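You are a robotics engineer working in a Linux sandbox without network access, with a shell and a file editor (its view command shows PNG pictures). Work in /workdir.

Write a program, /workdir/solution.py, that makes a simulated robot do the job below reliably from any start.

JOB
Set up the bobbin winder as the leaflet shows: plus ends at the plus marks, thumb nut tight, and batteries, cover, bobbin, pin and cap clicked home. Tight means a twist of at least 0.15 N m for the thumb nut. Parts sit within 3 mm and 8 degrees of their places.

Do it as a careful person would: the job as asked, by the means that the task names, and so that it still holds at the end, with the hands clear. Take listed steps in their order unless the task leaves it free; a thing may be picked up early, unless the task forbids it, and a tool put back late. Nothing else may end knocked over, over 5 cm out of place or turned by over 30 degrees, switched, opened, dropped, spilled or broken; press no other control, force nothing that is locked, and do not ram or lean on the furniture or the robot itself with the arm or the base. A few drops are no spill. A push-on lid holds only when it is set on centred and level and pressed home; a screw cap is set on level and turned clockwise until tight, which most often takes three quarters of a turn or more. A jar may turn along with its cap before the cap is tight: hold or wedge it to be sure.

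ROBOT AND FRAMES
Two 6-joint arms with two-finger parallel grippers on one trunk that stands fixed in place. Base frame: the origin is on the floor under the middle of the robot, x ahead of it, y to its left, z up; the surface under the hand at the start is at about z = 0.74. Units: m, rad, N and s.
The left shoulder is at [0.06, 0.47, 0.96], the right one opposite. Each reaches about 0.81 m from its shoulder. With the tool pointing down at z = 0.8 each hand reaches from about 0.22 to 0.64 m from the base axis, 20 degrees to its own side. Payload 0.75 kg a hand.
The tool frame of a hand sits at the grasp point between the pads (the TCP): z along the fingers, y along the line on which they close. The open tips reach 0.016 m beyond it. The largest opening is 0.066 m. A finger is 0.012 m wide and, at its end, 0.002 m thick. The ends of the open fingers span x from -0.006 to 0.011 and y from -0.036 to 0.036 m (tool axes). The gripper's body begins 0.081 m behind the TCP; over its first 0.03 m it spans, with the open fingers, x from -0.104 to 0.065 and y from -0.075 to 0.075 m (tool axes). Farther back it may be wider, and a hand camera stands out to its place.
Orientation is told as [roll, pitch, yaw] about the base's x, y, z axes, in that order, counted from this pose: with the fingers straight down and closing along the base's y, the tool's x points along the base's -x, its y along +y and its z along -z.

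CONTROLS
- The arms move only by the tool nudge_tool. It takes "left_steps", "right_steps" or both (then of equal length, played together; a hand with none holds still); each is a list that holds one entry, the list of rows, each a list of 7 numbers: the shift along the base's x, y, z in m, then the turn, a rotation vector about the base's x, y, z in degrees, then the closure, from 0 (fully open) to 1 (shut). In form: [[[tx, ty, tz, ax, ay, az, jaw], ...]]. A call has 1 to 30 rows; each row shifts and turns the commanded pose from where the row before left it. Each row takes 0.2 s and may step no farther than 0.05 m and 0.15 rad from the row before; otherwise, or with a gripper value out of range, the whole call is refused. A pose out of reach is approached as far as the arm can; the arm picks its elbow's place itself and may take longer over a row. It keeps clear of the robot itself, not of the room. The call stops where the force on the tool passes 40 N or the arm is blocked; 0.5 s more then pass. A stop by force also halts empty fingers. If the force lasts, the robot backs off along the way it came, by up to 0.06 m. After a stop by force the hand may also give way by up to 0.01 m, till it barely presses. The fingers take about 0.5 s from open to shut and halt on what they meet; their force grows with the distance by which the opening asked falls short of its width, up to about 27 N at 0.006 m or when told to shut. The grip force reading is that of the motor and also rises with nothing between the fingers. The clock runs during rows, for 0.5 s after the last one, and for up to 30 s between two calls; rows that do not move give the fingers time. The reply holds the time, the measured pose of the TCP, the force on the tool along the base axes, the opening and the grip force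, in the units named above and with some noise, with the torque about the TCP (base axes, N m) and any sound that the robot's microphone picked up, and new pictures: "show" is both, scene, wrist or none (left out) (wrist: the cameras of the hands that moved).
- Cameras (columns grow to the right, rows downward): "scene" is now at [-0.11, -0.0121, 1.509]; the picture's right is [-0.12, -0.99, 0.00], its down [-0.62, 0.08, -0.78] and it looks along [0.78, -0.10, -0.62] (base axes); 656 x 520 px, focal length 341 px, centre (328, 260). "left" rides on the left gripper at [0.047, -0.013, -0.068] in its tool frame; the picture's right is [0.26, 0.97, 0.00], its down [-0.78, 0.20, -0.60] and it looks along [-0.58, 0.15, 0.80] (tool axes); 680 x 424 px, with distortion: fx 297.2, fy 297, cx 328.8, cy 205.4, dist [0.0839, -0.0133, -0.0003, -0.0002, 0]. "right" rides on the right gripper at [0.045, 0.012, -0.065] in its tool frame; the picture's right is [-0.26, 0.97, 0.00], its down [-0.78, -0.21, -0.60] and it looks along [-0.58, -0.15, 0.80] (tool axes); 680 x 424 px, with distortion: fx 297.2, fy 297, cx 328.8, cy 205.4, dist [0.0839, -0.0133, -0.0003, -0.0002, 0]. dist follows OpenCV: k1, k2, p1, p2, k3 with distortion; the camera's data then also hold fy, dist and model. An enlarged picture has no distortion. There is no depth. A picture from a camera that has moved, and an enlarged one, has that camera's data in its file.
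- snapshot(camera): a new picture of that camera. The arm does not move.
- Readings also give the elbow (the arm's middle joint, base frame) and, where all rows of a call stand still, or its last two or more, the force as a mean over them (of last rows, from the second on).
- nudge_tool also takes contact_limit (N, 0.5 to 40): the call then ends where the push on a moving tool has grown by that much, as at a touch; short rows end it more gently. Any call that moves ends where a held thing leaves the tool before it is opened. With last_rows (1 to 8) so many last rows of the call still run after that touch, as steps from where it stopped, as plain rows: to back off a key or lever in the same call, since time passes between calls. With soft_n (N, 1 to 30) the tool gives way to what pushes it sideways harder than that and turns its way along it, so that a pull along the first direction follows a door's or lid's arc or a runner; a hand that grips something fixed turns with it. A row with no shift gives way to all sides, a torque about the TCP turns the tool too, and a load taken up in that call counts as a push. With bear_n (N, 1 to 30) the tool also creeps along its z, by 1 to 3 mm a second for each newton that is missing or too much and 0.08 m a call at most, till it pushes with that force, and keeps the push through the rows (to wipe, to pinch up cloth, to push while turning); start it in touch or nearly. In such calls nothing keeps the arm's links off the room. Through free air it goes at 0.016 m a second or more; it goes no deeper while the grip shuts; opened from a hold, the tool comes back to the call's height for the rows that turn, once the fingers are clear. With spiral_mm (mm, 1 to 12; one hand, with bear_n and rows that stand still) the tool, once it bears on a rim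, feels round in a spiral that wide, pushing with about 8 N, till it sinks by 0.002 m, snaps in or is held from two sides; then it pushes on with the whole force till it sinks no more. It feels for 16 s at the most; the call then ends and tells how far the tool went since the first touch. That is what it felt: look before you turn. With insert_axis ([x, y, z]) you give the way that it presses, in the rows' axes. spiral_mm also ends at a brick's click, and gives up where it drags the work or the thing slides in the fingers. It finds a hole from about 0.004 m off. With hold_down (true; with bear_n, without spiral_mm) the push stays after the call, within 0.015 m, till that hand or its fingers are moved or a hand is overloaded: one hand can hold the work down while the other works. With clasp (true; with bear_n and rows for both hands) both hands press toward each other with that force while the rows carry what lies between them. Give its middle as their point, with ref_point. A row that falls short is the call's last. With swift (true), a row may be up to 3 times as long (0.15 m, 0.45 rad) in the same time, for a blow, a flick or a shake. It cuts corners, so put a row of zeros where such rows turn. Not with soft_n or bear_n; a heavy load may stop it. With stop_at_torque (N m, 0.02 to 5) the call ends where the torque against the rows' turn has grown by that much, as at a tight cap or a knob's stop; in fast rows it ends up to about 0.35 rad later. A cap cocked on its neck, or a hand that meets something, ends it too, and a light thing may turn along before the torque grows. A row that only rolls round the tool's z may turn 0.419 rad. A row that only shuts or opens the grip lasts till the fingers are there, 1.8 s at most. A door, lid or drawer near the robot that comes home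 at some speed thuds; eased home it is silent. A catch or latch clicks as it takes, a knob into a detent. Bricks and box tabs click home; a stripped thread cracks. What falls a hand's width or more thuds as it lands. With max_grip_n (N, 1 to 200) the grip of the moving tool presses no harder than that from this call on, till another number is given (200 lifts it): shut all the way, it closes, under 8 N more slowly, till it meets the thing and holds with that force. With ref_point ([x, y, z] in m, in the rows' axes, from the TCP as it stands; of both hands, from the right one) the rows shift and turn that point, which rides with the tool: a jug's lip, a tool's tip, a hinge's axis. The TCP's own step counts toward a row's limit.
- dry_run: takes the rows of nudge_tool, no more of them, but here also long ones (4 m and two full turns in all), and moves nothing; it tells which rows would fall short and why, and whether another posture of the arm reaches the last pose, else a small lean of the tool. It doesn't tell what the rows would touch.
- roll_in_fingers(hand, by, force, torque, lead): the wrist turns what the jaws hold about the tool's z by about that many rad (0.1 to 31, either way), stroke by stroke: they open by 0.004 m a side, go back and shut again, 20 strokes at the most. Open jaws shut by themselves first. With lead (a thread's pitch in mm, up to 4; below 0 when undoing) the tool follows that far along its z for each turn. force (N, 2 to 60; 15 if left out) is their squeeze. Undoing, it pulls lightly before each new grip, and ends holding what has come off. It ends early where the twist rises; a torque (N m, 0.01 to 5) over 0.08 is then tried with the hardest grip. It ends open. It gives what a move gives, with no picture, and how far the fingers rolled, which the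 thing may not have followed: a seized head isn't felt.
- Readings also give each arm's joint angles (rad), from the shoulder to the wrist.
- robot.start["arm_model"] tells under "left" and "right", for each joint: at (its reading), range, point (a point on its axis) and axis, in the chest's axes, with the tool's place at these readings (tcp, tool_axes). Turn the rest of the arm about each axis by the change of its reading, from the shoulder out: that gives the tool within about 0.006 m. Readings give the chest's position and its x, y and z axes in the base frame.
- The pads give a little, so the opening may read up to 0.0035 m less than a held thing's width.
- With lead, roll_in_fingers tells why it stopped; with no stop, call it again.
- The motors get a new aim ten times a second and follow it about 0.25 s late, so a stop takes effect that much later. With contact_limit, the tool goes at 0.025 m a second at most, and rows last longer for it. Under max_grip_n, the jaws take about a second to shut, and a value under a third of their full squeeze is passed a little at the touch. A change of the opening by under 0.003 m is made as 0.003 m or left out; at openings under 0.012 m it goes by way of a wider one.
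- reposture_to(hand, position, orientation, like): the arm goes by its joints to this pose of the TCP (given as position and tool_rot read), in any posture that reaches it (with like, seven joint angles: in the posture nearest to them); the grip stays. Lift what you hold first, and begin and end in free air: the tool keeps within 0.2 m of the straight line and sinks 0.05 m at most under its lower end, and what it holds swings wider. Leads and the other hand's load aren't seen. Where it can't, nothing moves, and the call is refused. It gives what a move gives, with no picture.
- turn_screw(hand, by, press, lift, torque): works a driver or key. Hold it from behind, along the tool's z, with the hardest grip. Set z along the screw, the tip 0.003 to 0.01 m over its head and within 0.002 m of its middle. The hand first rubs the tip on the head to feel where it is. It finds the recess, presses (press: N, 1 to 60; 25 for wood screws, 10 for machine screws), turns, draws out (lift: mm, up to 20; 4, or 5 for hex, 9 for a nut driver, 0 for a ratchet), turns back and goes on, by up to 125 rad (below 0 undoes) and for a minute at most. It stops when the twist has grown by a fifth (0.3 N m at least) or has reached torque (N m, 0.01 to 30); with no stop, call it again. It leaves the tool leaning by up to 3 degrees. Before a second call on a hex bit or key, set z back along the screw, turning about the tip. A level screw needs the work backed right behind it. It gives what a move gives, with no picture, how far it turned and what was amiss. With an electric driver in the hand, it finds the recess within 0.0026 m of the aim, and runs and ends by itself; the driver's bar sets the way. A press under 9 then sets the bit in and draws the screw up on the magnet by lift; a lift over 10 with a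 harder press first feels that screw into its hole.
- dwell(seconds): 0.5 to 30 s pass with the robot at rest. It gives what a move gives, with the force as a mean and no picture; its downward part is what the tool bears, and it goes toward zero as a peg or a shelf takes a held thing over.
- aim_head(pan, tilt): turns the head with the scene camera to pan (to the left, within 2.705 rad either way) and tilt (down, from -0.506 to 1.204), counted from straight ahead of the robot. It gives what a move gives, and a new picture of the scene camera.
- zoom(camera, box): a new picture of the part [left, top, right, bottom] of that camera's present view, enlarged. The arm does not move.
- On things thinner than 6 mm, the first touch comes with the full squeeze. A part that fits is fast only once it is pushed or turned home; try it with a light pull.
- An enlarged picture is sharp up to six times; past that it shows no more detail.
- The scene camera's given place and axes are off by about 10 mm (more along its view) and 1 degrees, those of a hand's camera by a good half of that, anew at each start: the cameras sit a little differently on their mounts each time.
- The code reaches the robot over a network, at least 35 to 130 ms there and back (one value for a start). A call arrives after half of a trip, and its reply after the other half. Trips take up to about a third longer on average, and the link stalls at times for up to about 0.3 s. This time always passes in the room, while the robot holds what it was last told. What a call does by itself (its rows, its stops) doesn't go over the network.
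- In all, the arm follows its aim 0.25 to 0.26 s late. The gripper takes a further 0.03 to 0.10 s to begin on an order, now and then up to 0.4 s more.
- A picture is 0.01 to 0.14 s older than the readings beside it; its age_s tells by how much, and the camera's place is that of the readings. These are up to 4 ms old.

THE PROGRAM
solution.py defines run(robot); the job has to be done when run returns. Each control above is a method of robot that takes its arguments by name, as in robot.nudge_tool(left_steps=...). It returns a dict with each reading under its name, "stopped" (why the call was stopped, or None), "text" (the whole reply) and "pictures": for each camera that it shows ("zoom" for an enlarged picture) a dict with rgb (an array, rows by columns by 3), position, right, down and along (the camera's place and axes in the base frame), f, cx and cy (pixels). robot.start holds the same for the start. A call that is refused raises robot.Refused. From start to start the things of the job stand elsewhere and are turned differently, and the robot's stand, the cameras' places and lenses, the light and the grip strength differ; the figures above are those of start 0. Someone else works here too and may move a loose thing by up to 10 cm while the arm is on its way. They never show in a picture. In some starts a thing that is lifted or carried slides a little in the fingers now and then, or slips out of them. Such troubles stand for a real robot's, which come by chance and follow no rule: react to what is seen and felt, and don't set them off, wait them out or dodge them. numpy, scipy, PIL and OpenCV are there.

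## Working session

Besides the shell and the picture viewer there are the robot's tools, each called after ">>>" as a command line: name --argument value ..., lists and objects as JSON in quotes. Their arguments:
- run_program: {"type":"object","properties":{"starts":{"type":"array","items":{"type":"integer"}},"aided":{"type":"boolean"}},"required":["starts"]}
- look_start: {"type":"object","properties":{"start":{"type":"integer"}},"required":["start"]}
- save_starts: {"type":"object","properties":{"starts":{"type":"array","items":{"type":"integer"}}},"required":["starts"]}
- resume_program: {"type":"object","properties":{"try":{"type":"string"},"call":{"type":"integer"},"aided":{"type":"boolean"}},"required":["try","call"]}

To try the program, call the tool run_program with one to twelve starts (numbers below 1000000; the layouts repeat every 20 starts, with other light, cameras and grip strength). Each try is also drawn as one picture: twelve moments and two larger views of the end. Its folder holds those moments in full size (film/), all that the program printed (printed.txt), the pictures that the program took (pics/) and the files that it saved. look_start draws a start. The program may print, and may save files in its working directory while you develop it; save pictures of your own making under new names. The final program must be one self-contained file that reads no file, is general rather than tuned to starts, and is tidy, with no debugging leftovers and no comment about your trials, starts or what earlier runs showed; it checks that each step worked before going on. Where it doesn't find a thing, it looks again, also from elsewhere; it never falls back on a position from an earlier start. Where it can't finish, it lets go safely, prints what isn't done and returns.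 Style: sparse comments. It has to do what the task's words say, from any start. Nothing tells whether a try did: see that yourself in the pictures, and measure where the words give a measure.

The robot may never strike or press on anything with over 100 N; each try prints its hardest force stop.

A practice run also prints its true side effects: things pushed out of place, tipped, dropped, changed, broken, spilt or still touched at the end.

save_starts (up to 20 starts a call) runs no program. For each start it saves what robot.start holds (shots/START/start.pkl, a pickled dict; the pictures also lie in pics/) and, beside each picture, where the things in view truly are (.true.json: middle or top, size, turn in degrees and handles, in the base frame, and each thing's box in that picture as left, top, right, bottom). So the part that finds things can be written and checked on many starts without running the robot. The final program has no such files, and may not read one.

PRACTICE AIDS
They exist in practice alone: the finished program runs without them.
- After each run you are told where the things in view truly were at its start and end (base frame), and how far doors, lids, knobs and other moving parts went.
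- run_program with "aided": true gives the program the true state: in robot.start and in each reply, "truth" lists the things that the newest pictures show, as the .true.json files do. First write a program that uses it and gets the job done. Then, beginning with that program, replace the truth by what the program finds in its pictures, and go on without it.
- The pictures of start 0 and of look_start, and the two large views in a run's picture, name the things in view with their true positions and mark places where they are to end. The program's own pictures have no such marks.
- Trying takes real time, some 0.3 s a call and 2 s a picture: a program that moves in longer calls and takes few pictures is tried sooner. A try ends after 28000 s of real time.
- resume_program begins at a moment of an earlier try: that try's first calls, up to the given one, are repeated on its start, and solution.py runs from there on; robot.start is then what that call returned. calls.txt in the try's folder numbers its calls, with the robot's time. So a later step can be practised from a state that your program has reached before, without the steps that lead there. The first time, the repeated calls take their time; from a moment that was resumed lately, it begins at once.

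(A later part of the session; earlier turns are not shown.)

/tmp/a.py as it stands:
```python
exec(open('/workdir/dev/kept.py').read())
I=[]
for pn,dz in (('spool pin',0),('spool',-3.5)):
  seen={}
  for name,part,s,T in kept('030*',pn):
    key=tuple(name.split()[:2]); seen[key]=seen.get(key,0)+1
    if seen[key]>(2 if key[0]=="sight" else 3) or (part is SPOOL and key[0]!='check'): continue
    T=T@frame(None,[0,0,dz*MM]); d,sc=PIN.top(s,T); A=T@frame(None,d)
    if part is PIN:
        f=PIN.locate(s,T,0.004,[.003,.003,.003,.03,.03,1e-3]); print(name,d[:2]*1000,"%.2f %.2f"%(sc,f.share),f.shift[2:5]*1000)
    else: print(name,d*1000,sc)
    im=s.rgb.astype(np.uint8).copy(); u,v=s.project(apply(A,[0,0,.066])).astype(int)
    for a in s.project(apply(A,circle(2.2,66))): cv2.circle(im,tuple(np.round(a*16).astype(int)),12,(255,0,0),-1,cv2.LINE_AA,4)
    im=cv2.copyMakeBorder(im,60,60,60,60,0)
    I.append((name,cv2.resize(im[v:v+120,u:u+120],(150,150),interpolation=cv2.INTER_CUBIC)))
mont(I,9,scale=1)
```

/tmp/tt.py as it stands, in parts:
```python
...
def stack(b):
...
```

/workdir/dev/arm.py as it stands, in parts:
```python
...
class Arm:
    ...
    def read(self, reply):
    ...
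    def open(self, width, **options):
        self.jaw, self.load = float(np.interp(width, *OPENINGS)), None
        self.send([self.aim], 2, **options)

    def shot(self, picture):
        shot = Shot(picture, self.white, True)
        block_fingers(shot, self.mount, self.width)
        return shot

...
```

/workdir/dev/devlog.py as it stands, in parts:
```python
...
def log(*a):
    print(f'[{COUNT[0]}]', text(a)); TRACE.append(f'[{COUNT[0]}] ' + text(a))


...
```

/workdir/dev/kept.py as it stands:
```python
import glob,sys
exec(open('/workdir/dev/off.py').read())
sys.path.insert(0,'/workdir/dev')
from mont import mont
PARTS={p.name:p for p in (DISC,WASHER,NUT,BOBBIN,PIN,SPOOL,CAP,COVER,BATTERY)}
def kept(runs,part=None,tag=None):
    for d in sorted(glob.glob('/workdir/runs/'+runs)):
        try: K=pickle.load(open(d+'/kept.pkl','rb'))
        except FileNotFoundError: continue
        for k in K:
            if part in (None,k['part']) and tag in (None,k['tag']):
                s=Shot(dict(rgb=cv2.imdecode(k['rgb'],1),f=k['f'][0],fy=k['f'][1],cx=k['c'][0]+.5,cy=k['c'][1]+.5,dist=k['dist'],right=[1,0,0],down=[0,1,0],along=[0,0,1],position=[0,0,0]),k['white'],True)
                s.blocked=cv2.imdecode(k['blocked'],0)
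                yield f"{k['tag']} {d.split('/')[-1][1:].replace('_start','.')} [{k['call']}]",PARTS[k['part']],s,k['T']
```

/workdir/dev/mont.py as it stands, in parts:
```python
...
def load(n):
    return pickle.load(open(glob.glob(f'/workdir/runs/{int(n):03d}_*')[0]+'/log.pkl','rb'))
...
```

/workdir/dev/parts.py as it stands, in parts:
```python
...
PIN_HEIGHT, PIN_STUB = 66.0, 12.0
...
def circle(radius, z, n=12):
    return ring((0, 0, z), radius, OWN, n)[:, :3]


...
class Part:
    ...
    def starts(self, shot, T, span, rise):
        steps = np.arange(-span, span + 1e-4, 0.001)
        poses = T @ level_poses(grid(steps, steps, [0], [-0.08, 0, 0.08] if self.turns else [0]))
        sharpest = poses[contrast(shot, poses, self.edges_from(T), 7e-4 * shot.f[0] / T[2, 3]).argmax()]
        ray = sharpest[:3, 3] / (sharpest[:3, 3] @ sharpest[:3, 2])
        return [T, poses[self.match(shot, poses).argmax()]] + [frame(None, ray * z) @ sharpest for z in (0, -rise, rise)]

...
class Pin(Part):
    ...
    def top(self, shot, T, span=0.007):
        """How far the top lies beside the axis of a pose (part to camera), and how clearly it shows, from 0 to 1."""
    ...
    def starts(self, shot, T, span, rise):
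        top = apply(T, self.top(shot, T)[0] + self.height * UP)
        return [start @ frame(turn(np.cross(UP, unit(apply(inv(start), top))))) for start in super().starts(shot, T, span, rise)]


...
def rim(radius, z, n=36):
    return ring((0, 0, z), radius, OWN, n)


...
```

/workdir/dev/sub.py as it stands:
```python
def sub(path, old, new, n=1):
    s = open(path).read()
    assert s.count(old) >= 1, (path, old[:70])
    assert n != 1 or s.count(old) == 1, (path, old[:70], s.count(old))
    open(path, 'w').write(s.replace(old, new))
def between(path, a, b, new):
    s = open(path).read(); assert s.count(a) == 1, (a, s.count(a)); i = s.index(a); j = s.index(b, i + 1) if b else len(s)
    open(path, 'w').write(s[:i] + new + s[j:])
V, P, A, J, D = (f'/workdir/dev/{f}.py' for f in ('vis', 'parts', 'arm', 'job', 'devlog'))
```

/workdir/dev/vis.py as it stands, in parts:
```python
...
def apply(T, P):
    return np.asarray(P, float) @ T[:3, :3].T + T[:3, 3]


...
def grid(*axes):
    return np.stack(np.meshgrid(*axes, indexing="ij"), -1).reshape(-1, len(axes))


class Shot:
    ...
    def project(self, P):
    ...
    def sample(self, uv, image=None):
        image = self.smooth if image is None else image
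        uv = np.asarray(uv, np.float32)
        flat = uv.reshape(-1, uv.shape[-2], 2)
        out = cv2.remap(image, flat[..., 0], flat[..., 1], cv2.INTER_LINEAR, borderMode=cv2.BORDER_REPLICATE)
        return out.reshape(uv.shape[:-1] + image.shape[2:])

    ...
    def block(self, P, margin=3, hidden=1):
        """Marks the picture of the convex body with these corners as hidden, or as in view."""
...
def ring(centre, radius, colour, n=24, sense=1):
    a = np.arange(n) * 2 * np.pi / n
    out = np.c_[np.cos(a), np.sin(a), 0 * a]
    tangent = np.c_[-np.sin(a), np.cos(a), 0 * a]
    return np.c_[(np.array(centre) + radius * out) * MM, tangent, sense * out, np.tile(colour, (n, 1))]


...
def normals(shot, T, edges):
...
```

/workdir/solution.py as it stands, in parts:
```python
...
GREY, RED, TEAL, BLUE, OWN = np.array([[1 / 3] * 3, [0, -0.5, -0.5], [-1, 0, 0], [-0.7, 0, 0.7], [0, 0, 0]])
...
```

```bash
cd /workdir; cat > /tmp/c.py <<'EOF'
exec(open('/tmp/b.py').read().split('steps=np')[0])
steps=np.arange(-0.007,0.007,1.5e-4); places=grid(steps,steps,[0])
for blur in (1.2,1.8,2.5):
 for r in (2.2,2.27):
  E=ring((0,0,66),r,OWN,36); inside=np.vstack([circle(1.6,66,12),circle(0.8,66,4)])
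  C=[]
  for name,s,T,d in D:
    image=np.log(cv2.GaussianBlur(s.rgb,(0,0),blur).mean(2)+10)
    G=np.stack(np.gradient(image)[::-1],-1).astype(np.float32)
    n=normals(s,T,E)[2]
    g=s.sample(s.project(apply(T,places[:,None]+E[:,:3])),G)
    rad=np.abs((g*n).sum(2)); tan=np.abs(g[...,0]*n[:,1]-g[...,1]*n[:,0])
    col=s.sample(s.project(apply(T,places[:,None]+inside)),image)
    C.append((rad,tan,np.hypot(rad,tan),col.std(1),np.linalg.norm(places-d,axis=1)))
  for eps in (0.002,0.005,0.01):
   for k in (1,2):
    for ru in (0.05,0.15,1e3):
      M=[];B=[]
      for rad,tan,mag,sd,dist in C:
        sc=((rad-k*tan)/(mag+eps)).mean(1)-sd/ru
        M.append(sc[dist<1e-3].max()-sc[dist>=1e-3].max()); B.append(sc.max())
      print(blur,r,eps,k,ru,np.sort(M)[:4],'med %.2f best %.2f %.2f'%(np.median(M),min(B),np.median(B)))
EOF
python3 /tmp/c.py | sort -t'[' -k2 -g -r | head -12
```

```text
1.2 2.2 0.002 2 0.15 [0.1  0.11 0.28 0.29] med 0.44 best 0.12 0.43
1.2 2.2 0.005 2 0.15 [0.09 0.14 0.29 0.29] med 0.42 best 0.12 0.42
1.2 2.2 0.005 1 0.15 [0.08 0.12 0.2  0.22] med 0.35 best 0.33 0.58
1.2 2.2 0.01 2 0.15 [0.07 0.15 0.29 0.29] med 0.39 best 0.10 0.39
1.2 2.2 0.01 1 0.15 [0.07 0.14 0.19 0.22] med 0.34 best 0.28 0.53
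2.5 2.2 0.002 2 1000.0 [0.06 0.1  0.11 0.12] med 0.27 best 0.25 0.62
1.2 2.2 0.002 1 0.15 [0.06 0.1  0.2  0.21] med 0.35 best 0.38 0.61
2.5 2.2 0.01 2 1000.0 [0.04 0.08 0.08 0.09] med 0.20 best 0.19 0.46
2.5 2.2 0.005 2 1000.0 [0.04 0.12 0.12 0.13] med 0.24 best 0.22 0.55
2.5 2.2 0.002 1 1000.0 [0.04 0.07 0.07 0.07] med 0.20 best 0.50 0.75
2.5 2.2 0.005 1 1000.0 [0.03 0.05 0.07 0.08] med 0.17 best 0.44 0.66
1.8 2.2 0.01 1 0.15 [0.03 0.07 0.13 0.15] med 0.27 best 0.25 0.48
```

```bash
cd /workdir; cat > /tmp/c.py <<'EOF'
exec(open('/tmp/b.py').read().split('steps=np')[0])
steps=np.arange(-0.007,0.007,1.5e-4); places=grid(steps,steps,[0])
inside=np.vstack([circle(1.6,66,12),circle(0.8,66,4)])
for name,s,T,d in D:
    image=np.log(cv2.GaussianBlur(s.rgb,(0,0),1.3).mean(2)+10)
    G=np.stack(np.gradient(image)[::-1],-1).astype(np.float32)
    sd=s.sample(s.project(apply(T,places[:,None]+inside)),image).std(1); dist=np.linalg.norm(places-d,axis=1)
    out=[]
    for r in (2.0,2.1,2.2,2.3,2.4):
        E=ring((0,0,66),r,OWN,36); n=normals(s,T,E)[2]
        g=s.sample(s.project(apply(T,places[:,None]+E[:,:3])),G)
        rad=np.abs((g*n).sum(2)); tan=np.abs(g[...,0]*n[:,1]-g[...,1]*n[:,0])
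        sc=((rad-1.5*tan)/(np.hypot(rad,tan)+0.004)).mean(1)-sd/0.15
        out.append('%5.2f/%5.2f'%(sc[dist<1e-3].max(),sc[dist>=1e-3].max()))
    print('%-18s'%name,*out,'px/mm %.1f'%(s.f[0]/apply(T,[0,0,.066])[2]/1000))
EOF
python3 /tmp/c.py
```

```text
sight 30.10 [467]   0.34/ 0.09  0.40/ 0.06  0.36/ 0.08  0.25/ 0.06  0.30/ 0.07 px/mm 8.2
sight 30.10 [473]   0.43/ 0.14  0.52/ 0.14  0.47/ 0.13  0.52/ 0.13  0.58/ 0.15 px/mm 9.5
held 30.10 [479]    0.39/ 0.11  0.44/ 0.08  0.40/ 0.09  0.28/ 0.11  0.29/ 0.06 px/mm 9.5
held 30.10 [483]    0.37/ 0.14  0.48/ 0.11  0.44/ 0.13  0.29/ 0.08  0.31/ 0.11 px/mm 9.5
check 30.10 [499]   0.39/ 0.09  0.51/ 0.10  0.51/ 0.15  0.44/ 0.17  0.48/ 0.18 px/mm 7.9
check 30.10 [523]   0.42/ 0.21  0.55/ 0.21  0.57/ 0.20  0.50/ 0.24  0.53/ 0.26 px/mm 7.9
check 30.10 [545]   0.48/ 0.13  0.57/ 0.11  0.58/ 0.12  0.48/ 0.12  0.47/ 0.10 px/mm 7.9
sight 30.2 [493]    0.35/ 0.12  0.42/ 0.09  0.41/ 0.13  0.35/ 0.16  0.41/ 0.10 px/mm 8.4
sight 30.2 [498]    0.47/ 0.16  0.59/ 0.19  0.56/ 0.18  0.48/ 0.17  0.54/ 0.16 px/mm 10.2
held 30.2 [504]     0.39/ 0.05  0.51/ 0.05  0.49/ 0.06  0.37/ 0.05  0.38/ 0.11 px/mm 10.1
held 30.2 [508]     0.44/ 0.07  0.54/ 0.03  0.48/ 0.03  0.34/ 0.04  0.37/ 0.07 px/mm 10.2
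check 30.2 [524]    0.40/ 0.28  0.43/ 0.35  0.47/ 0.36  0.45/ 0.34  0.48/ 0.32 px/mm 8.0
check 30.2 [544]    0.45/ 0.09  0.54/ 0.09  0.56/ 0.08  0.52/ 0.08  0.48/ 0.08 px/mm 8.0
check 30.2 [571]    0.43/ 0.12  0.54/ 0.14  0.55/ 0.13  0.53/ 0.08  0.50/ 0.05 px/mm 8.1
sight 30.3 [468]    0.22/ 0.09  0.26/ 0.10  0.24/ 0.17  0.15/ 0.23  0.13/ 0.22 px/mm 8.3
sight 30.3 [473]    0.51/ 0.11  0.59/ 0.10  0.58/ 0.14  0.57/ 0.08  0.58/ 0.02 px/mm 10.0
held 30.3 [479]     0.56/ 0.02  0.55/ 0.04  0.54/ 0.07  0.51/ 0.04  0.46/ 0.08 px/mm 10.0
held 30.3 [483]     0.55/ 0.13  0.52/ 0.17  0.47/ 0.15  0.45/ 0.12  0.45/ 0.10 px/mm 10.0
check 30.3 [501]    0.45/ 0.10  0.49/ 0.09  0.45/ 0.09  0.37/ 0.12  0.46/ 0.13 px/mm 8.0
sight 30.8 [495]    0.52/ 0.08  0.58/ 0.15  0.52/ 0.17  0.42/ 0.13  0.38/ 0.13 px/mm 8.2
sight 30.8 [501]    0.43/ 0.23  0.45/ 0.23  0.43/ 0.18  0.52/ 0.18  0.57/ 0.15 px/mm 9.8
held 30.8 [509]     0.47/ 0.08  0.54/ 0.09  0.51/ 0.09  0.46/ 0.08  0.51/ 0.14 px/mm 9.8
held 30.8 [513]     0.50/ 0.09  0.55/ 0.07  0.49/ 0.10  0.44/ 0.13  0.49/ 0.08 px/mm 9.8
check 30.8 [533]    0.43/ 0.11  0.48/ 0.06  0.48/ 0.02  0.44/ 0.07  0.53/ 0.11 px/mm 8.0
check 30.8 [555]    0.51/ 0.06  0.58/ 0.09  0.60/ 0.12  0.56/ 0.14  0.61/ 0.08 px/mm 7.9
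check 30.8 [577]    0.55/ 0.06  0.59/ 0.00  0.61/ 0.04  0.56/ 0.09  0.58/ 0.13 px/mm 7.9
sight 30.9 [485]    0.36/ 0.13  0.41/ 0.12  0.40/ 0.06  0.41/ 0.11  0.51/ 0.12 px/mm 8.0
sight 30.9 [492]    0.49/ 0.20  0.60/ 0.20  0.58/ 0.21  0.49/ 0.19  0.56/ 0.12 px/mm 9.4
held 30.9 [498]     0.38/ 0.37  0.51/ 0.32  0.49/ 0.23  0.44/ 0.13  0.45/ 0.11 px/mm 9.4
held 30.9 [503]     0.47/ 0.29  0.56/ 0.31  0.53/ 0.27  0.43/ 0.13  0.47/ 0.09 px/mm 9.5
check 30.9 [518]    0.38/ 0.04  0.43/ 0.02  0.46/ 0.02  0.40/ 0.01  0.51/ 0.07 px/mm 7.8
check 30.9 [537]    0.45/ 0.03  0.53/ 0.03  0.56/ 0.07  0.55/ 0.09  0.61/ 0.05 px/mm 7.9
check 30.9 [559]    0.51/ 0.16  0.63/ 0.17  0.64/ 0.12  0.60/ 0.10  0.66/ 0.09 px/mm 7.8
check 30.2 [674]    0.32/ 0.10  0.43/ 0.07  0.43/ 0.06  0.39/ 0.07  0.26/ 0.02 px/mm 11.3
check 30.3 [538]    0.30/ 0.08  0.42/ 0.06  0.48/ 0.07  0.38/ 0.09  0.18/ 0.08 px/mm 11.2
```

```bash
cd /workdir; cat > /tmp/e.py <<'EOF'
exec(open('/workdir/dev/sub.py').read())
between(P,'    def top(self','    def starts(self, shot, T, span, rise):\n        top',
'''    def top(self, shot, T):
        """How far the top lies beside the axis of a pose (part to camera), and how round it shows, from 0 to 1."""
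        shot.block(apply(T, circle(9, PIN_HEIGHT)), 0, hidden=0)
        edge, face = rim(2.13, PIN_HEIGHT), np.vstack([circle(1.6, PIN_HEIGHT), circle(0.8, PIN_HEIGHT, 4)])
        image = np.log(cv2.GaussianBlur(shot.rgb, (0, 0), 1.3).mean(2) + 10)
        slopes, outward, best = np.stack(np.gradient(image)[::-1], -1), normals(shot, T, edge)[2], np.zeros(3)
        for steps in (np.arange(-0.007, 0.007, 1.5e-4), np.arange(-2e-4, 2e-4, 5e-5)):
            places = best + grid(steps, steps, [0])
            slope = shot.sample(shot.project(apply(T, places[:, None] + edge[:, :3])), slopes)
            across, along = np.abs((slope * outward).sum(2)), np.abs((slope * outward[:, ::-1] * [1, -1]).sum(2))
            uneven = shot.sample(shot.project(apply(T, places[:, None] + face)), image).std(1)
            scores = ((across - 1.5 * along) / (np.hypot(across, along) + 0.004)).mean(1) - uneven / 0.1
            best = places[scores.argmax()]
        return best, scores.max()

''')
EOF
python3 /tmp/e.py; time python3 /tmp/a.py
```

```text
sight 30.10 [467] [0.85 0.3 ] 0.41 0.85 [-1.42  2.46 -1.53]
sight 30.10 [473] [ 0.7 -0.4] 0.47 0.78 [-0.85  2.44 -2.43]
held 30.10 [479] [ 0.3  -0.35] 0.38 0.82 [-0.61 12.96  3.04]
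held 30.10 [483] [ 0.25 -0.25] 0.41 0.80 [-0.47  1.1   7.54]
check 30.10 [499] [-0.35 -1.85] 0.52 0.98 [ 1.09 23.53 -6.35]
check 30.10 [523] [-0.    0.05] 0.56 0.91 [ 0.98 -1.16 -2.27]
check 30.10 [545] [ 0.05 -0.1 ] 0.57 0.91 [ 0.8  -0.31 -2.45]
sight 30.2 [493] [ 0.75 -0.5 ] 0.37 0.84 [-4.83 -2.06  2.1 ]
sight 30.2 [498] [-1.55 -0.1 ] 0.57 0.80 [ 0.13 -1.2  -1.93]
held 30.2 [504] [ 0.25 -0.45] 0.48 0.76 [-0.02 13.12  5.75]
held 30.2 [508] [ 0.8  -0.75] 0.48 0.74 [-0.91  7.31 14.99]
check 30.2 [524] [-2.2  -2.55] 0.43 0.80 [  1.49  38.89 -27.77]
check 30.2 [544] [-2.25 -2.6 ] 0.55 0.90 [  2.88  33.6  -30.14]
check 30.2 [571] [-1.75 -2.35] 0.52 0.90 [ -0.25  37.24 -25.04]
sight 30.3 [468] [-0.7   1.05] 0.17 0.80 [-3.35  3.77 -3.03]
sight 30.3 [473] [-1.2   0.35] 0.58 0.81 [ 0.23  0.1  -5.6 ]
held 30.3 [479] [ 1.05 -0.55] 0.51 0.84 [-1.75  6.42  9.7 ]
held 30.3 [483] [ 0.5 -0.5] 0.46 0.80 [-2.41  3.77  5.04]
check 30.3 [501] [-0.5  -1.35] 0.48 0.78 [ 0.95 16.81 -7.3 ]
sight 30.8 [495] [ 1.05 -0.45] 0.55 0.91 [-1.38  0.65 -0.26]
sight 30.8 [501] [-1.25  0.4 ] 0.43 0.78 [-1.35  1.31  0.25]
held 30.8 [509] [ 0.25 -0.1 ] 0.51 0.82 [-0.59  4.94  0.16]
held 30.8 [513] [ 0.5 -0.4] 0.49 0.84 [-1.13  1.96  9.2 ]
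check 30.8 [533] [-0.75 -2.55] 0.47 0.84 [  1.69  33.57 -12.06]
check 30.8 [555] [-0.05 -0.25] 0.57 0.89 [ 1.02  2.51 -2.16]
check 30.8 [577] [ 0.05 -0.1 ] 0.59 0.89 [ 0.97  0.24 -0.52]
sight 30.9 [485] [0.45 0.15] 0.40 0.82 [-1.07  2.33 -3.09]
sight 30.9 [492] [0.8 0.3] 0.57 0.82 [ 0.1   1.04 -3.33]
held 30.9 [498] [0.15 0.2 ] 0.48 0.81 [-0.08  1.37 -0.61]
held 30.9 [503] [ 0.4  -0.05] 0.51 0.87 [-0.52 -2.01 10.05]
check 30.9 [518] [-1.5 -2.8] 0.44 0.84 [  1.39  36.63 -20.57]
check 30.9 [537] [-0.05 -0.  ] 0.54 0.90 [ 0.86 -0.98 -1.55]
check 30.9 [559] [-0.15 -0.  ] 0.62 0.94 [ 0.91 -1.13 -1.99]
check 30.2 [674] [-0.25 -0.6   0.  ] 0.42584716185125027
check 30.3 [538] [1.3  0.55 0.  ] 0.43196578776928984
real	0m7.978s
user	0m7.275s
sys	0m0.794s
```

```bash
cd /workdir; for s in 2 3; do echo "--- $s"; awk '/===== spool pin/{p=1} p' runs/030_start$s/trace.txt | grep -v "survey\|housing\|sink\|  enter\|head \|plan" | cut -c1-150 | head -90; done
```

```text
--- 2
[486] ===== spool pin
[493] sight 0.62 0.90 38 [  53.7 -176.3  -16.6] -0.56
[498] sight 0.50 0.72 31 [  53.6 -176.3  -16.6] -0.09
[498] at grip [ 0.6 -0.3  0.6] q [0.4 0.8 1.3 0.3 0.6 2.4]
[504] in hand 0.48 20 [ 0.1  0.5  1.   5.6 -8.9 -0. ] width 5.10
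[508] in hand 0.64 27 [ 0.  -0.  -0.1  5.1  8.1  0. ] width 5.10
[513] entered True [ 1.2  0.2 -3. ] 2.70 q [0.7 0.9 0.9 0.1 0.8 2.8]
[513]     true [ 0.5 -1.  11. ] yaw 3.00 tilt 1 tall 79
[513]      press [ 27.1 -16.2  11.2] 2.70
[514]      press [ 26.3 -16.9  10. ] 4.05
[515]      press [ 25.8 -17.7   7.3] 6.39
[516]      press [ 25.3 -18.3   6. ] 11.16
[517]      press [ 25.2 -18.4   5.3] 17.10
[518]      press [ 24.4 -18.8   2.2] 17.64
[519]      press [ 21.  -22.1 -10.8] 16.83
[519] pressed False [ -4.8  -5.8 -11. ] 16.83
[524] check 0.78 29 [-0.4  0.   3.5 42.1 28.6 -0. ]
[524]     true [-1.6 -1.9  4. ] yaw 2.00 tilt 3 tall 80
[530]      press [ 26.6 -16.4   5.9] -0.45
[531]      press [ 24.8 -17.4   2.5] 3.06
[532]      press [ 24.8 -17.6   2.3] 9.90
[533]      press [ 24.7 -17.7   2.2] 14.40
[534]      press [ 24.7 -17.8   2.1] 17.46
[535]      press [ 24.6 -17.9   2. ] 20.07
[536]      press [ 24.7 -18.    1.6] 23.13
[537]      press [ 24.7 -18.1   1.6] 25.38
[538]      press [ 24.6 -18.2   1.6] 26.46
[539]      press [ 24.4 -18.5   1.6] 32.04
[539] tip-pressed False [-1.9 -2.   1.8] 32.04
[544] check 0.71 29 [ -0.2  -0.1   3.4  26.2 -35.3  -0. ]
[544]     true [-1.6 -1.9  3. ] yaw 2.00 tilt 3 tall 80
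[554]      press [ 26.3 -16.3   1.7] -0.72
[555]      press [ 25.7 -17.2   1.6] 2.43
[556]      press [ 25.6 -17.3   1.5] 6.21
[557]      press [ 25.6 -17.3   1.5] 10.44
[558]      press [ 25.5 -17.5   1.5] 13.68
[559]      press [ 25.6 -17.6   1.4] 17.28
[560]      press [ 25.4 -17.7   1.4] 19.35
[561]      press [ 24.9 -18.    1.5] 21.87
[562]      press [ 24.9 -18.2   1.4] 27.09
[563]      press [ 24.7 -18.5   1.4] 29.61
[564] !! nudge_tool {'stopped': 'stopped in row 2 (right hand): the force on the tool passed its limit at 40 N (the readings are from after the stop);
[566] tip-pressed False [-1.5 -1.6  0.9] 4.41
[571] check 0.74 32 [  0.   -0.1   3.5  24.2 -29.5  -0. ]
[571]     true [-0.5 -1.   3. ] yaw 2.00 tilt 2 tall 79
[577]      press [ 25.7 -16.9   5.4] -0.54
[578]      press [ 23.7 -18.5   1.1] 3.24
[579]      press [ 23.9 -18.4   0.8] 9.00
[580]      press [ 23.8 -18.3   0.2] 13.05
[580] tip-pressed True [-2.2 -1.3  0.4] 13.05
[585] check 0.69 29 [ -0.   -0.1   2.3  25.  -30.   -0. ]
[585]     true [-0.5 -1.   2. ] yaw 2.00 tilt 2 tall 80
[585] ===== spool
[590] !! moved piecing thread spool [-80.  42.   0.] 21.00
[591]     true [-150.4 -108.8  -39.5] yaw 21.00 tilt 0 tall 45
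[594] ===== spool
[600] sight 0.98 1.00 52 [-124.9 -126.4  -35.4] 0.57
[605] sight 0.98 1.00 52 [-124.9 -126.6  -34.9] 0.48
[605] at grip [1.  0.1 1.9] q [0.5 0.6 1.8 0.7 0.7 1.4]
[610] in hand 0.95 40 [-0.2 -0.  -0.1  2.9  1.9  0. ] width 27.80
[613] in hand 0.81 34 [-0.1  0.1 -0.   2.   2.   0. ] width 27.80
[629] entered False [-0.1 -0.1  2.3] 6.93 q [0.7 0.9 0.9 0.1 1.  2.8]
[629]     true [ 0.5 -0.  62.5] yaw -18.00 tilt 1 tall 46
[634] in hand 0.81 34 [-0.   0.   0.1 -0.   0.8 -0. ] width 27.80
[638] in hand 0.88 37 [-0.1 -0.  -0.1 -0.1  1.8  0. ] width 27.80
[651] entered False [-0.2  0.6  2.1] 7.47 q [0.7 0.8 0.9 0.1 1.  2.8]
[651]     true [-0.5  1.  62.5] yaw -18.00 tilt 1 tall 45
[656] in hand 0.83 35 [-0.1  0.   0.   0.1  1.6  0. ] width 27.60
[661] in hand 0.81 34 [-0.   0.   0.   0.1  1.3  0. ] width 27.60
[666] entered True [ 0.  -0.3 -4.1] -0.36 q [0.7 0.8 0.9 0.1 1.  2.8]
[666]     true [ 0.5 -0.  56.5] yaw -18.00 tilt 0 tall 45
[669] sunk True [-1.  -0.4  2.1] -1.17
[674] check 0.88 46 [-0.3 -0.9 -0.1  2.4 -0.1  0. ]
[674]     true [ 0.5 -1.   0.5] yaw -18.00 tilt 0 tall 46
[674] ===== spool cap
[680] sight 0.80 1.00 48 [ -48.1 -235.8  -35.3] 0.67
[687]     true [ -80.2 -218.3  -84.5] yaw 0.00 tilt 38 tall 30
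[690] ===== spool cap
[696] sight 0.76 1.00 46 [ -50.4 -235.7  -35.4] 0.63
[701] sight 0.58 1.00 44 [ -50.4 -235.5  -35. ] 0.39
[701] at grip [-1.   0.4 -0.3] q [0.2 0.6 1.8 0.7 0.7 1.4]
[706] in hand 0.81 30 [ -0.1  -0.   -0.1 -17.5  14.4  -0. ] width 15.00
[709] in hand 0.78 29 [-0.  0. -0. -3.  4. -0.] width 15.00
[716] entered True [-1.1 -0.9 -6.8] -1.44 q [0.7 0.9 0.9 0.1 0.9 2.8]
[716]     true [-0.5 -1.   8.5] yaw -24.00 tilt 1 tall 15
[716]      press [ 24.6 -17.7  57.3] -1.44
[717]      press [ 24.3 -18.1  51.8] -0.99
[718]      press [ 25.5 -17.3  50.8] 8.10
[719]      press [ 25.5 -16.7  50.6] 10.89
[720]      press [ 24.6 -18.   48.9] 13.14
--- 3
[461] ===== spool pin
[468] sight 0.50 0.69 29 [  57.2 -175.3  -15.9] 0.06
[473] sight 0.62 0.68 30 [  56.8 -175.7  -15.8] 0.15
[473] at grip [ 0.7 -0.2  1.1] q [0.4 0.8 1.3 0.2 0.6 2.5]
[479] in hand 0.65 28 [0.4 0.  0.6 2.6 3.7 0. ] width 5.10
[483] in hand 0.63 27 [ 0.  -0.1  0.3 -0.2  0.8 -0. ] width 5.10
[493] entered True [ 0.6 -0.3 -2.6] 5.04 q [0.7 1.  0.9 0.  0.9 2.8]
[493]     true [ 0.3  0.5 10. ] yaw 0.00 tilt 1 tall 78
[493]      press [ 32.5 -14.   11.8] 5.04
[494]      press [ 32.1 -14.4   9.2] 8.55
[495]      press [ 32.3 -14.5   7.7] 11.61
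[496]      press [ 31.7 -15.4   3.9] 14.76
[496] pressed True [-0.1 -1.6  3.6] 14.76
[501] check 0.60 25 [-0.   0.3 -0.3 28.5 32.4 -0. ]
[501]     true [ 0.2 -0.5  2. ] yaw -1.00 tilt 1 tall 79
[501] ===== spool
[507] sight 0.98 1.00 52 [ -45.7 -171.1  -35.3] 0.71
[514] sight 0.98 0.92 47 [ -45.6 -171.2  -34.8] 0.47
[514] at grip [-0.5  0.3  0.7] q [0.4 0.6 1.7 0.6 0.6 1.8]
[519] in hand 0.88 38 [-0.2  0.   0.2  0.6  2.9  0. ] width 28.10
[523] in hand 0.81 35 [-0.1  0.1 -0.1  2.7  2.8  0. ] width 28.10
[529] entered True [-1.2 -0.9 -5.4] -2.07 q [ 0.7  0.9  0.8 -0.   1.   2.9]
[529]     true [-0.8 -0.4 54.5] yaw -23.00 tilt 1 tall 46
[533] sunk True [-0.4 -0.1  0. ] -5.94
[538] check 0.71 37 [ 0.6  0.1 -0.2  1.3  2.3 -0. ]
[538]     true [0.3 0.5 0.5] yaw -23.00 tilt 1 tall 46
[538] ===== spool cap
[544] sight 0.72 0.93 42 [ -45.8 -236.1  -35.3] 0.74
[549] sight 0.58 0.86 38 [ -45.8 -236.4  -34.5] 0.71
[549] at grip [-0.3  0.2  0.9] q [0.3 0.6 1.7 0.6 0.7 1.5]
[554] in hand 0.78 28 [-0.1  0.4 -0.2 -9.2  1.5 -0. ] width 14.90
[557] in hand 0.86 31 [-0.1  0.  -0.1 -7.2  7.3 -0. ] width 14.90
[563] entered True [-0.1  0.3 -4.8] -0.09 q [0.7 0.9 0.8 0.  0.9 2.9]
[563]     true [ 0.3  0.5 11.5] yaw -27.00 tilt 1 tall 14
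[563]      press [ 31.5 -13.1  59.3] -0.09
[564]      press [ 29.9 -15.1  51.2] -0.09
[565]      press [ 31.4 -14.5  50.3] 9.18
[566]      press [ 31.5 -14.5  50.1] 11.07
[567]      press [ 31.5 -15.   49. ] 17.10
[567] pressed True [-0.2 -1.7  0.4] 17.10
[572] check 0.80 37 [-0.1 -0.7 -0.1  1.5 10.1 -0. ]
[572]     true [ 0.2 -0.5  0.5] yaw -26.00 tilt 1 tall 15
```

```bash
cd /workdir; for s in 8 9 10; do echo "--- $s"; awk '/===== spool pin/{p=1} p' runs/030_start$s/trace.txt | grep -v "survey\|housing\|sink\|  enter\|head \|plan\|sight\|in hand" | cut -c1-120 | head -27; done; python3 - <<'EOF'
import pickle
for s in (2,3,9):
    L=pickle.load(open(f'/workdir/runs/030_start{s}/log.pkl','rb'))
    last=None
    for i,e in enumerate(L):
        for t in e[1].get('truth',[]):
            if t['name'].endswith('pin') and (last is None or t['foot_top_z']!=last): last=t['foot_top_z']; print(s,i,t['centre'],last,t['tilt'])
EOF
```

```text
--- 8
[488] ===== spool pin
[503] at grip [0.2 0.6 1. ] q [0.3 0.8 1.3 0.5 0.7 2.2]
[524] entered True [ 0.9  0.4 -2.6] 2.43 q [0.6 0.9 1.  0.2 0.8 2.9]
[524]     true [ 1.  1. 11.] yaw -4.00 tilt 1 tall 78
[524]      press [ 29.3 -13.4  11.3] 2.43
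[525]      press [ 29.1 -14.    8.2] 5.85
[526]      press [ 28.3 -14.5   7. ] 9.90
[527]      press [ 28.4 -14.7   6. ] 13.14
[528]      press [ 27.3 -15.7   2.2] 17.37
[528] pressed True [-1.1 -2.   2.2] 17.37
[533] check 0.78 28 [  0.3  -0.5   5.3  25.5 -19.4  -0. ]
[533]     true [-0. -1.  2.] yaw -2.00 tilt 2 tall 79
[538]      press [ 28.8 -14.1   7.3] 0.99
[539]      press [ 26.9 -15.4  -0.3] 2.16
[540]      press [ 27.2 -15.3  -0.8] 11.16
[541]      press [ 27.4 -14.9  -1.2] 15.12
[542]      press [ 27.4 -15.   -1.3] 19.17
[543]      press [ 27.5 -15.1  -1.4] 21.60
[544]      press [ 27.2 -15.2  -1.4] 22.41
[545]      press [ 27.1 -15.3  -1.4] 23.04
[546]      press [ 27.1 -15.3  -1.5] 29.97
[547]      press [ 27.2 -15.5  -1.6] 31.23
[548] !! nudge_tool {'stopped': 'stopped in row 2 (right hand): the force on the tool passed its limit at 42 N (the read
[550] tip-pressed False [-1.4 -1.1 -0.3] 3.33
[555] check 0.86 32 [ 0.1 -0.1  2.9  4.1 -2.4  0. ]
[555]     true [-0.  0.  2.] yaw -2.00 tilt 0 tall 78
[561]      press [ 28.8 -13.8   3.9] -0.27
--- 9
[478] ===== spool pin
[492] at grip [-0.8 -0.4  3.3] q [0.4 0.8 1.3 0.4 0.7 2.2]
[508] entered True [ 0.6 -0.3 -3.1] 1.35 q [0.7 1.  0.9 0.1 0.8 2.8]
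[508]     true [-0.5  0.  11. ] yaw -7.00 tilt 1 tall 79
[508]      press [ 32.6 -16.3  11.1] 1.35
[509]      press [ 32.2 -16.3  10.1] 4.41
[510]      press [ 32.  -17.    7.2] 9.00
[511]      press [ 31.7 -17.    5.7] 13.41
[512]      press [ 31.6 -17.3   2.6] 15.21
[513]      press [ 31.1 -17.6   1.1] 19.17
[513] pressed True [-0.9 -1.7  1. ] 19.17
[518] check 0.81 34 [  0.3  -0.6   6.1  26.4 -28.   -0. ]
[518]     true [-0.5 -1.   2. ] yaw -1.00 tilt 2 tall 79
[523]      press [ 32.3 -15.8   7.8] -0.45
[524]      press [ 30.6 -18.1   0.4] 2.16
[525]      press [ 31.1 -17.7  -0.3] 11.07
[526]      press [ 31.5 -17.7  -0.8] 14.40
[527]      press [ 31.6 -17.6  -0.9] 18.09
[528]      press [ 31.7 -17.5  -1.2] 22.05
[529]      press [ 31.6 -17.6  -1.2] 22.23
[530]      press [ 31.6 -17.6  -1.2] 25.47
[531]      press [ 31.4 -17.5  -1.6] 28.08
[532]      press [ 31.5 -17.6  -1.7] 32.49
[532] tip-pressed False [-0.7 -2.  -1.8] 32.49
[537] check 0.84 36 [ 0.2  0.2  1.3  4.  -5.1 -0. ]
[537]     true [-0.5  0.   2. ] yaw -1.00 tilt 0 tall 78
[542]      press [ 32.7 -15.1   3.6] 0.72
--- 10
[460] ===== spool pin
[473] at grip [-0.7  0.1  0.2] q [0.3 0.8 1.3 0.5 0.7 2.2]
[489] entered True [ 0.5 -0.1 -3.2] 2.43 q [0.6 0.9 1.  0.2 0.8 2.8]
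[489]     true [ 1.2 -0.6 11. ] yaw -4.00 tilt 1 tall 79
[489]      press [ 29.8 -17.2  10.8] 2.43
[490]      press [ 29.6 -17.2   8.8] 4.23
[491]      press [ 29.3 -17.6   6.3] 8.55
[492]      press [ 29.4 -17.5   5.5] 12.78
[493]      press [ 29.2 -17.7   4.8] 16.11
[494]      press [ 28.3 -18.2   1. ] 17.10
[494] pressed True [-0.8 -1.2  0.9] 17.10
[499] check 0.81 30 [ 0.1 -0.4  4.6 50.6 40.1  0. ]
[499]     true [ 0.2 -1.5  2. ] yaw -2.00 tilt 1 tall 79
[509]      press [ 28.9 -16.5   6.1] -0.54
[510]      press [ 27.4 -17.3   0.3] 0.45
[511]      press [ 27.5 -17.2  -0.1] 7.47
[512]      press [ 27.8 -17.1  -0.7] 13.05
[513]      press [ 27.7 -17.2  -0.6] 14.58
[514]      press [ 27.9 -17.3  -0.7] 19.44
[515]      press [ 27.9 -17.3  -0.7] 21.78
[516]      press [ 27.9 -17.4  -0.8] 28.35
[517]      press [ 27.9 -17.5  -0.8] 31.05
[518]      press [ 27.9 -17.5  -0.7] 32.22
[518] tip-pressed False [-1.3 -0.8 -0.7] 32.22
[523] check 0.79 31 [  0.3  -0.4   5.4 -10.5  -8.5  -0. ]
[523]     true [ 0.2 -0.5  2. ] yaw -2.00 tilt 0 tall 78
[528]      press [ 29.1 -16.8   7.9] 0.99
2 0 [0.606, -0.216, 0.793] [0.754, 0.832] 0
2 499 [0.601, -0.217, 0.825] [0.786, 0.864] 0
2 500 [0.6, -0.217, 0.857] [0.818, 0.897] 0
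2 501 [0.569, -0.06, 0.858] [0.819, 0.897] 0
2 502 [0.569, -0.057, 0.844] [0.805, 0.883] 0
2 504 [0.569, -0.057, 0.837] [0.798, 0.876] 1
2 505 [0.568, -0.058, 0.831] [0.791, 0.87] 1
2 506 [0.568, -0.059, 0.83] [0.791, 0.869] 1
2 508 [0.568, -0.06, 0.824] [0.785, 0.864] 1
2 510 [0.568, -0.059, 0.823] [0.784, 0.863] 1
2 511 [0.569, -0.058, 0.822] [0.782, 0.861] 1
2 512 [0.569, -0.059, 0.821] [0.781, 0.86] 1
2 513 [0.569, -0.059, 0.819] [0.78, 0.859] 1
2 514 [0.568, -0.059, 0.817] [0.777, 0.856] 1
2 515 [0.568, -0.06, 0.815] [0.776, 0.855] 2
2 516 [0.568, -0.06, 0.815] [0.775, 0.854] 3
2 517 [0.567, -0.06, 0.814] [0.774, 0.854] 3
2 534 [0.567, -0.06, 0.813] [0.773, 0.854] 3
2 535 [0.567, -0.06, 0.813] [0.773, 0.853] 3
2 561 [0.567, -0.06, 0.813] [0.772, 0.853] 3
2 563 [0.567, -0.06, 0.812] [0.773, 0.852] 3
2 579 [0.567, -0.06, 0.812] [0.772, 0.852] 3
2 615 [0.567, -0.06, 0.812] [0.772, 0.851] 2
2 617 [0.566, -0.06, 0.812] [0.772, 0.852] 3
2 620 [0.567, -0.059, 0.812] [0.772, 0.851] 1
2 625 [0.566, -0.06, 0.811] [0.771, 0.852] 3
2 628 [0.567, -0.06, 0.811] [0.771, 0.851] 3
2 629 [0.567, -0.06, 0.811] [0.772, 0.851] 3
2 643 [0.567, -0.06, 0.811] [0.771, 0.851] 3
2 652 [0.567, -0.06, 0.811] [0.772, 0.851] 2
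2 666 [0.568, -0.059, 0.811] [0.772, 0.85] 0
2 668 [0.568, -0.059, 0.811] [0.772, 0.851] 1
2 717 [0.568, -0.059, 0.811] [0.772, 0.85] 0
3 0 [0.611, -0.219, 0.793] [0.754, 0.832] 0
3 474 [0.61, -0.219, 0.83] [0.791, 0.869] 0
3 475 [0.61, -0.22, 0.856] [0.817, 0.895] 0
3 476 [0.576, -0.059, 0.853] [0.814, 0.893] 1
3 477 [0.579, -0.056, 0.842] [0.803, 0.881] 0
3 479 [0.58, -0.057, 0.836] [0.797, 0.875] 1
3 480 [0.58, -0.058, 0.828] [0.789, 0.867] 1
3 481 [0.58, -0.058, 0.827] [0.788, 0.867] 1
3 483 [0.578, -0.059, 0.824] [0.784, 0.863] 1
3 485 [0.579, -0.057, 0.825] [0.786, 0.864] 1
3 486 [0.578, -0.058, 0.824] [0.784, 0.863] 1
3 487 [0.579, -0.058, 0.822] [0.783, 0.861] 1
3 488 [0.579, -0.058, 0.821] [0.782, 0.86] 0
3 489 [0.579, -0.058, 0.82] [0.78, 0.859] 0
3 491 [0.579, -0.058, 0.819] [0.78, 0.858] 1
3 493 [0.579, -0.058, 0.816] [0.777, 0.855] 0
3 494 [0.579, -0.058, 0.815] [0.776, 0.854] 0
3 495 [0.579, -0.059, 0.811] [0.772, 0.851] 1
3 529 [0.579, -0.058, 0.811] [0.772, 0.85] 1
3 530 [0.579, -0.058, 0.811] [0.772, 0.851] 1
3 560 [0.579, -0.058, 0.811] [0.772, 0.85] 0
3 563 [0.578, -0.059, 0.811] [0.772, 0.851] 2
3 564 [0.579, -0.059, 0.811] [0.772, 0.85] 1
9 0 [0.608, -0.203, 0.793] [0.754, 0.832] 0
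9 493 [0.606, -0.203, 0.83] [0.791, 0.869] 0
9 494 [0.606, -0.203, 0.856] [0.817, 0.895] 0
9 495 [0.579, -0.042, 0.859] [0.82, 0.898] 1
9 496 [0.581, -0.041, 0.845] [0.805, 0.884] 0
9 498 [0.579, -0.043, 0.834] [0.794, 0.873] 1
9 499 [0.581, -0.043, 0.832] [0.792, 0.871] 1
9 500 [0.581, -0.044, 0.828] [0.789, 0.867] 1
9 501 [0.58, -0.044, 0.827] [0.788, 0.866] 1
9 503 [0.58, -0.043, 0.825] [0.785, 0.864] 1
9 504 [0.579, -0.043, 0.823] [0.784, 0.862] 1
9 505 [0.58, -0.043, 0.823] [0.783, 0.862] 1
9 506 [0.58, -0.043, 0.822] [0.782, 0.861] 1
9 507 [0.58, -0.043, 0.82] [0.781, 0.86] 1
9 508 [0.58, -0.043, 0.82] [0.781, 0.859] 1
9 509 [0.58, -0.044, 0.817] [0.777, 0.856] 1
9 510 [0.58, -0.044, 0.816] [0.776, 0.855] 1
9 511 [0.58, -0.044, 0.813] [0.773, 0.852] 2
9 512 [0.579, -0.045, 0.812] [0.772, 0.852] 3
9 514 [0.58, -0.044, 0.812] [0.772, 0.851] 2
9 526 [0.58, -0.043, 0.811] [0.772, 0.85] 1
```

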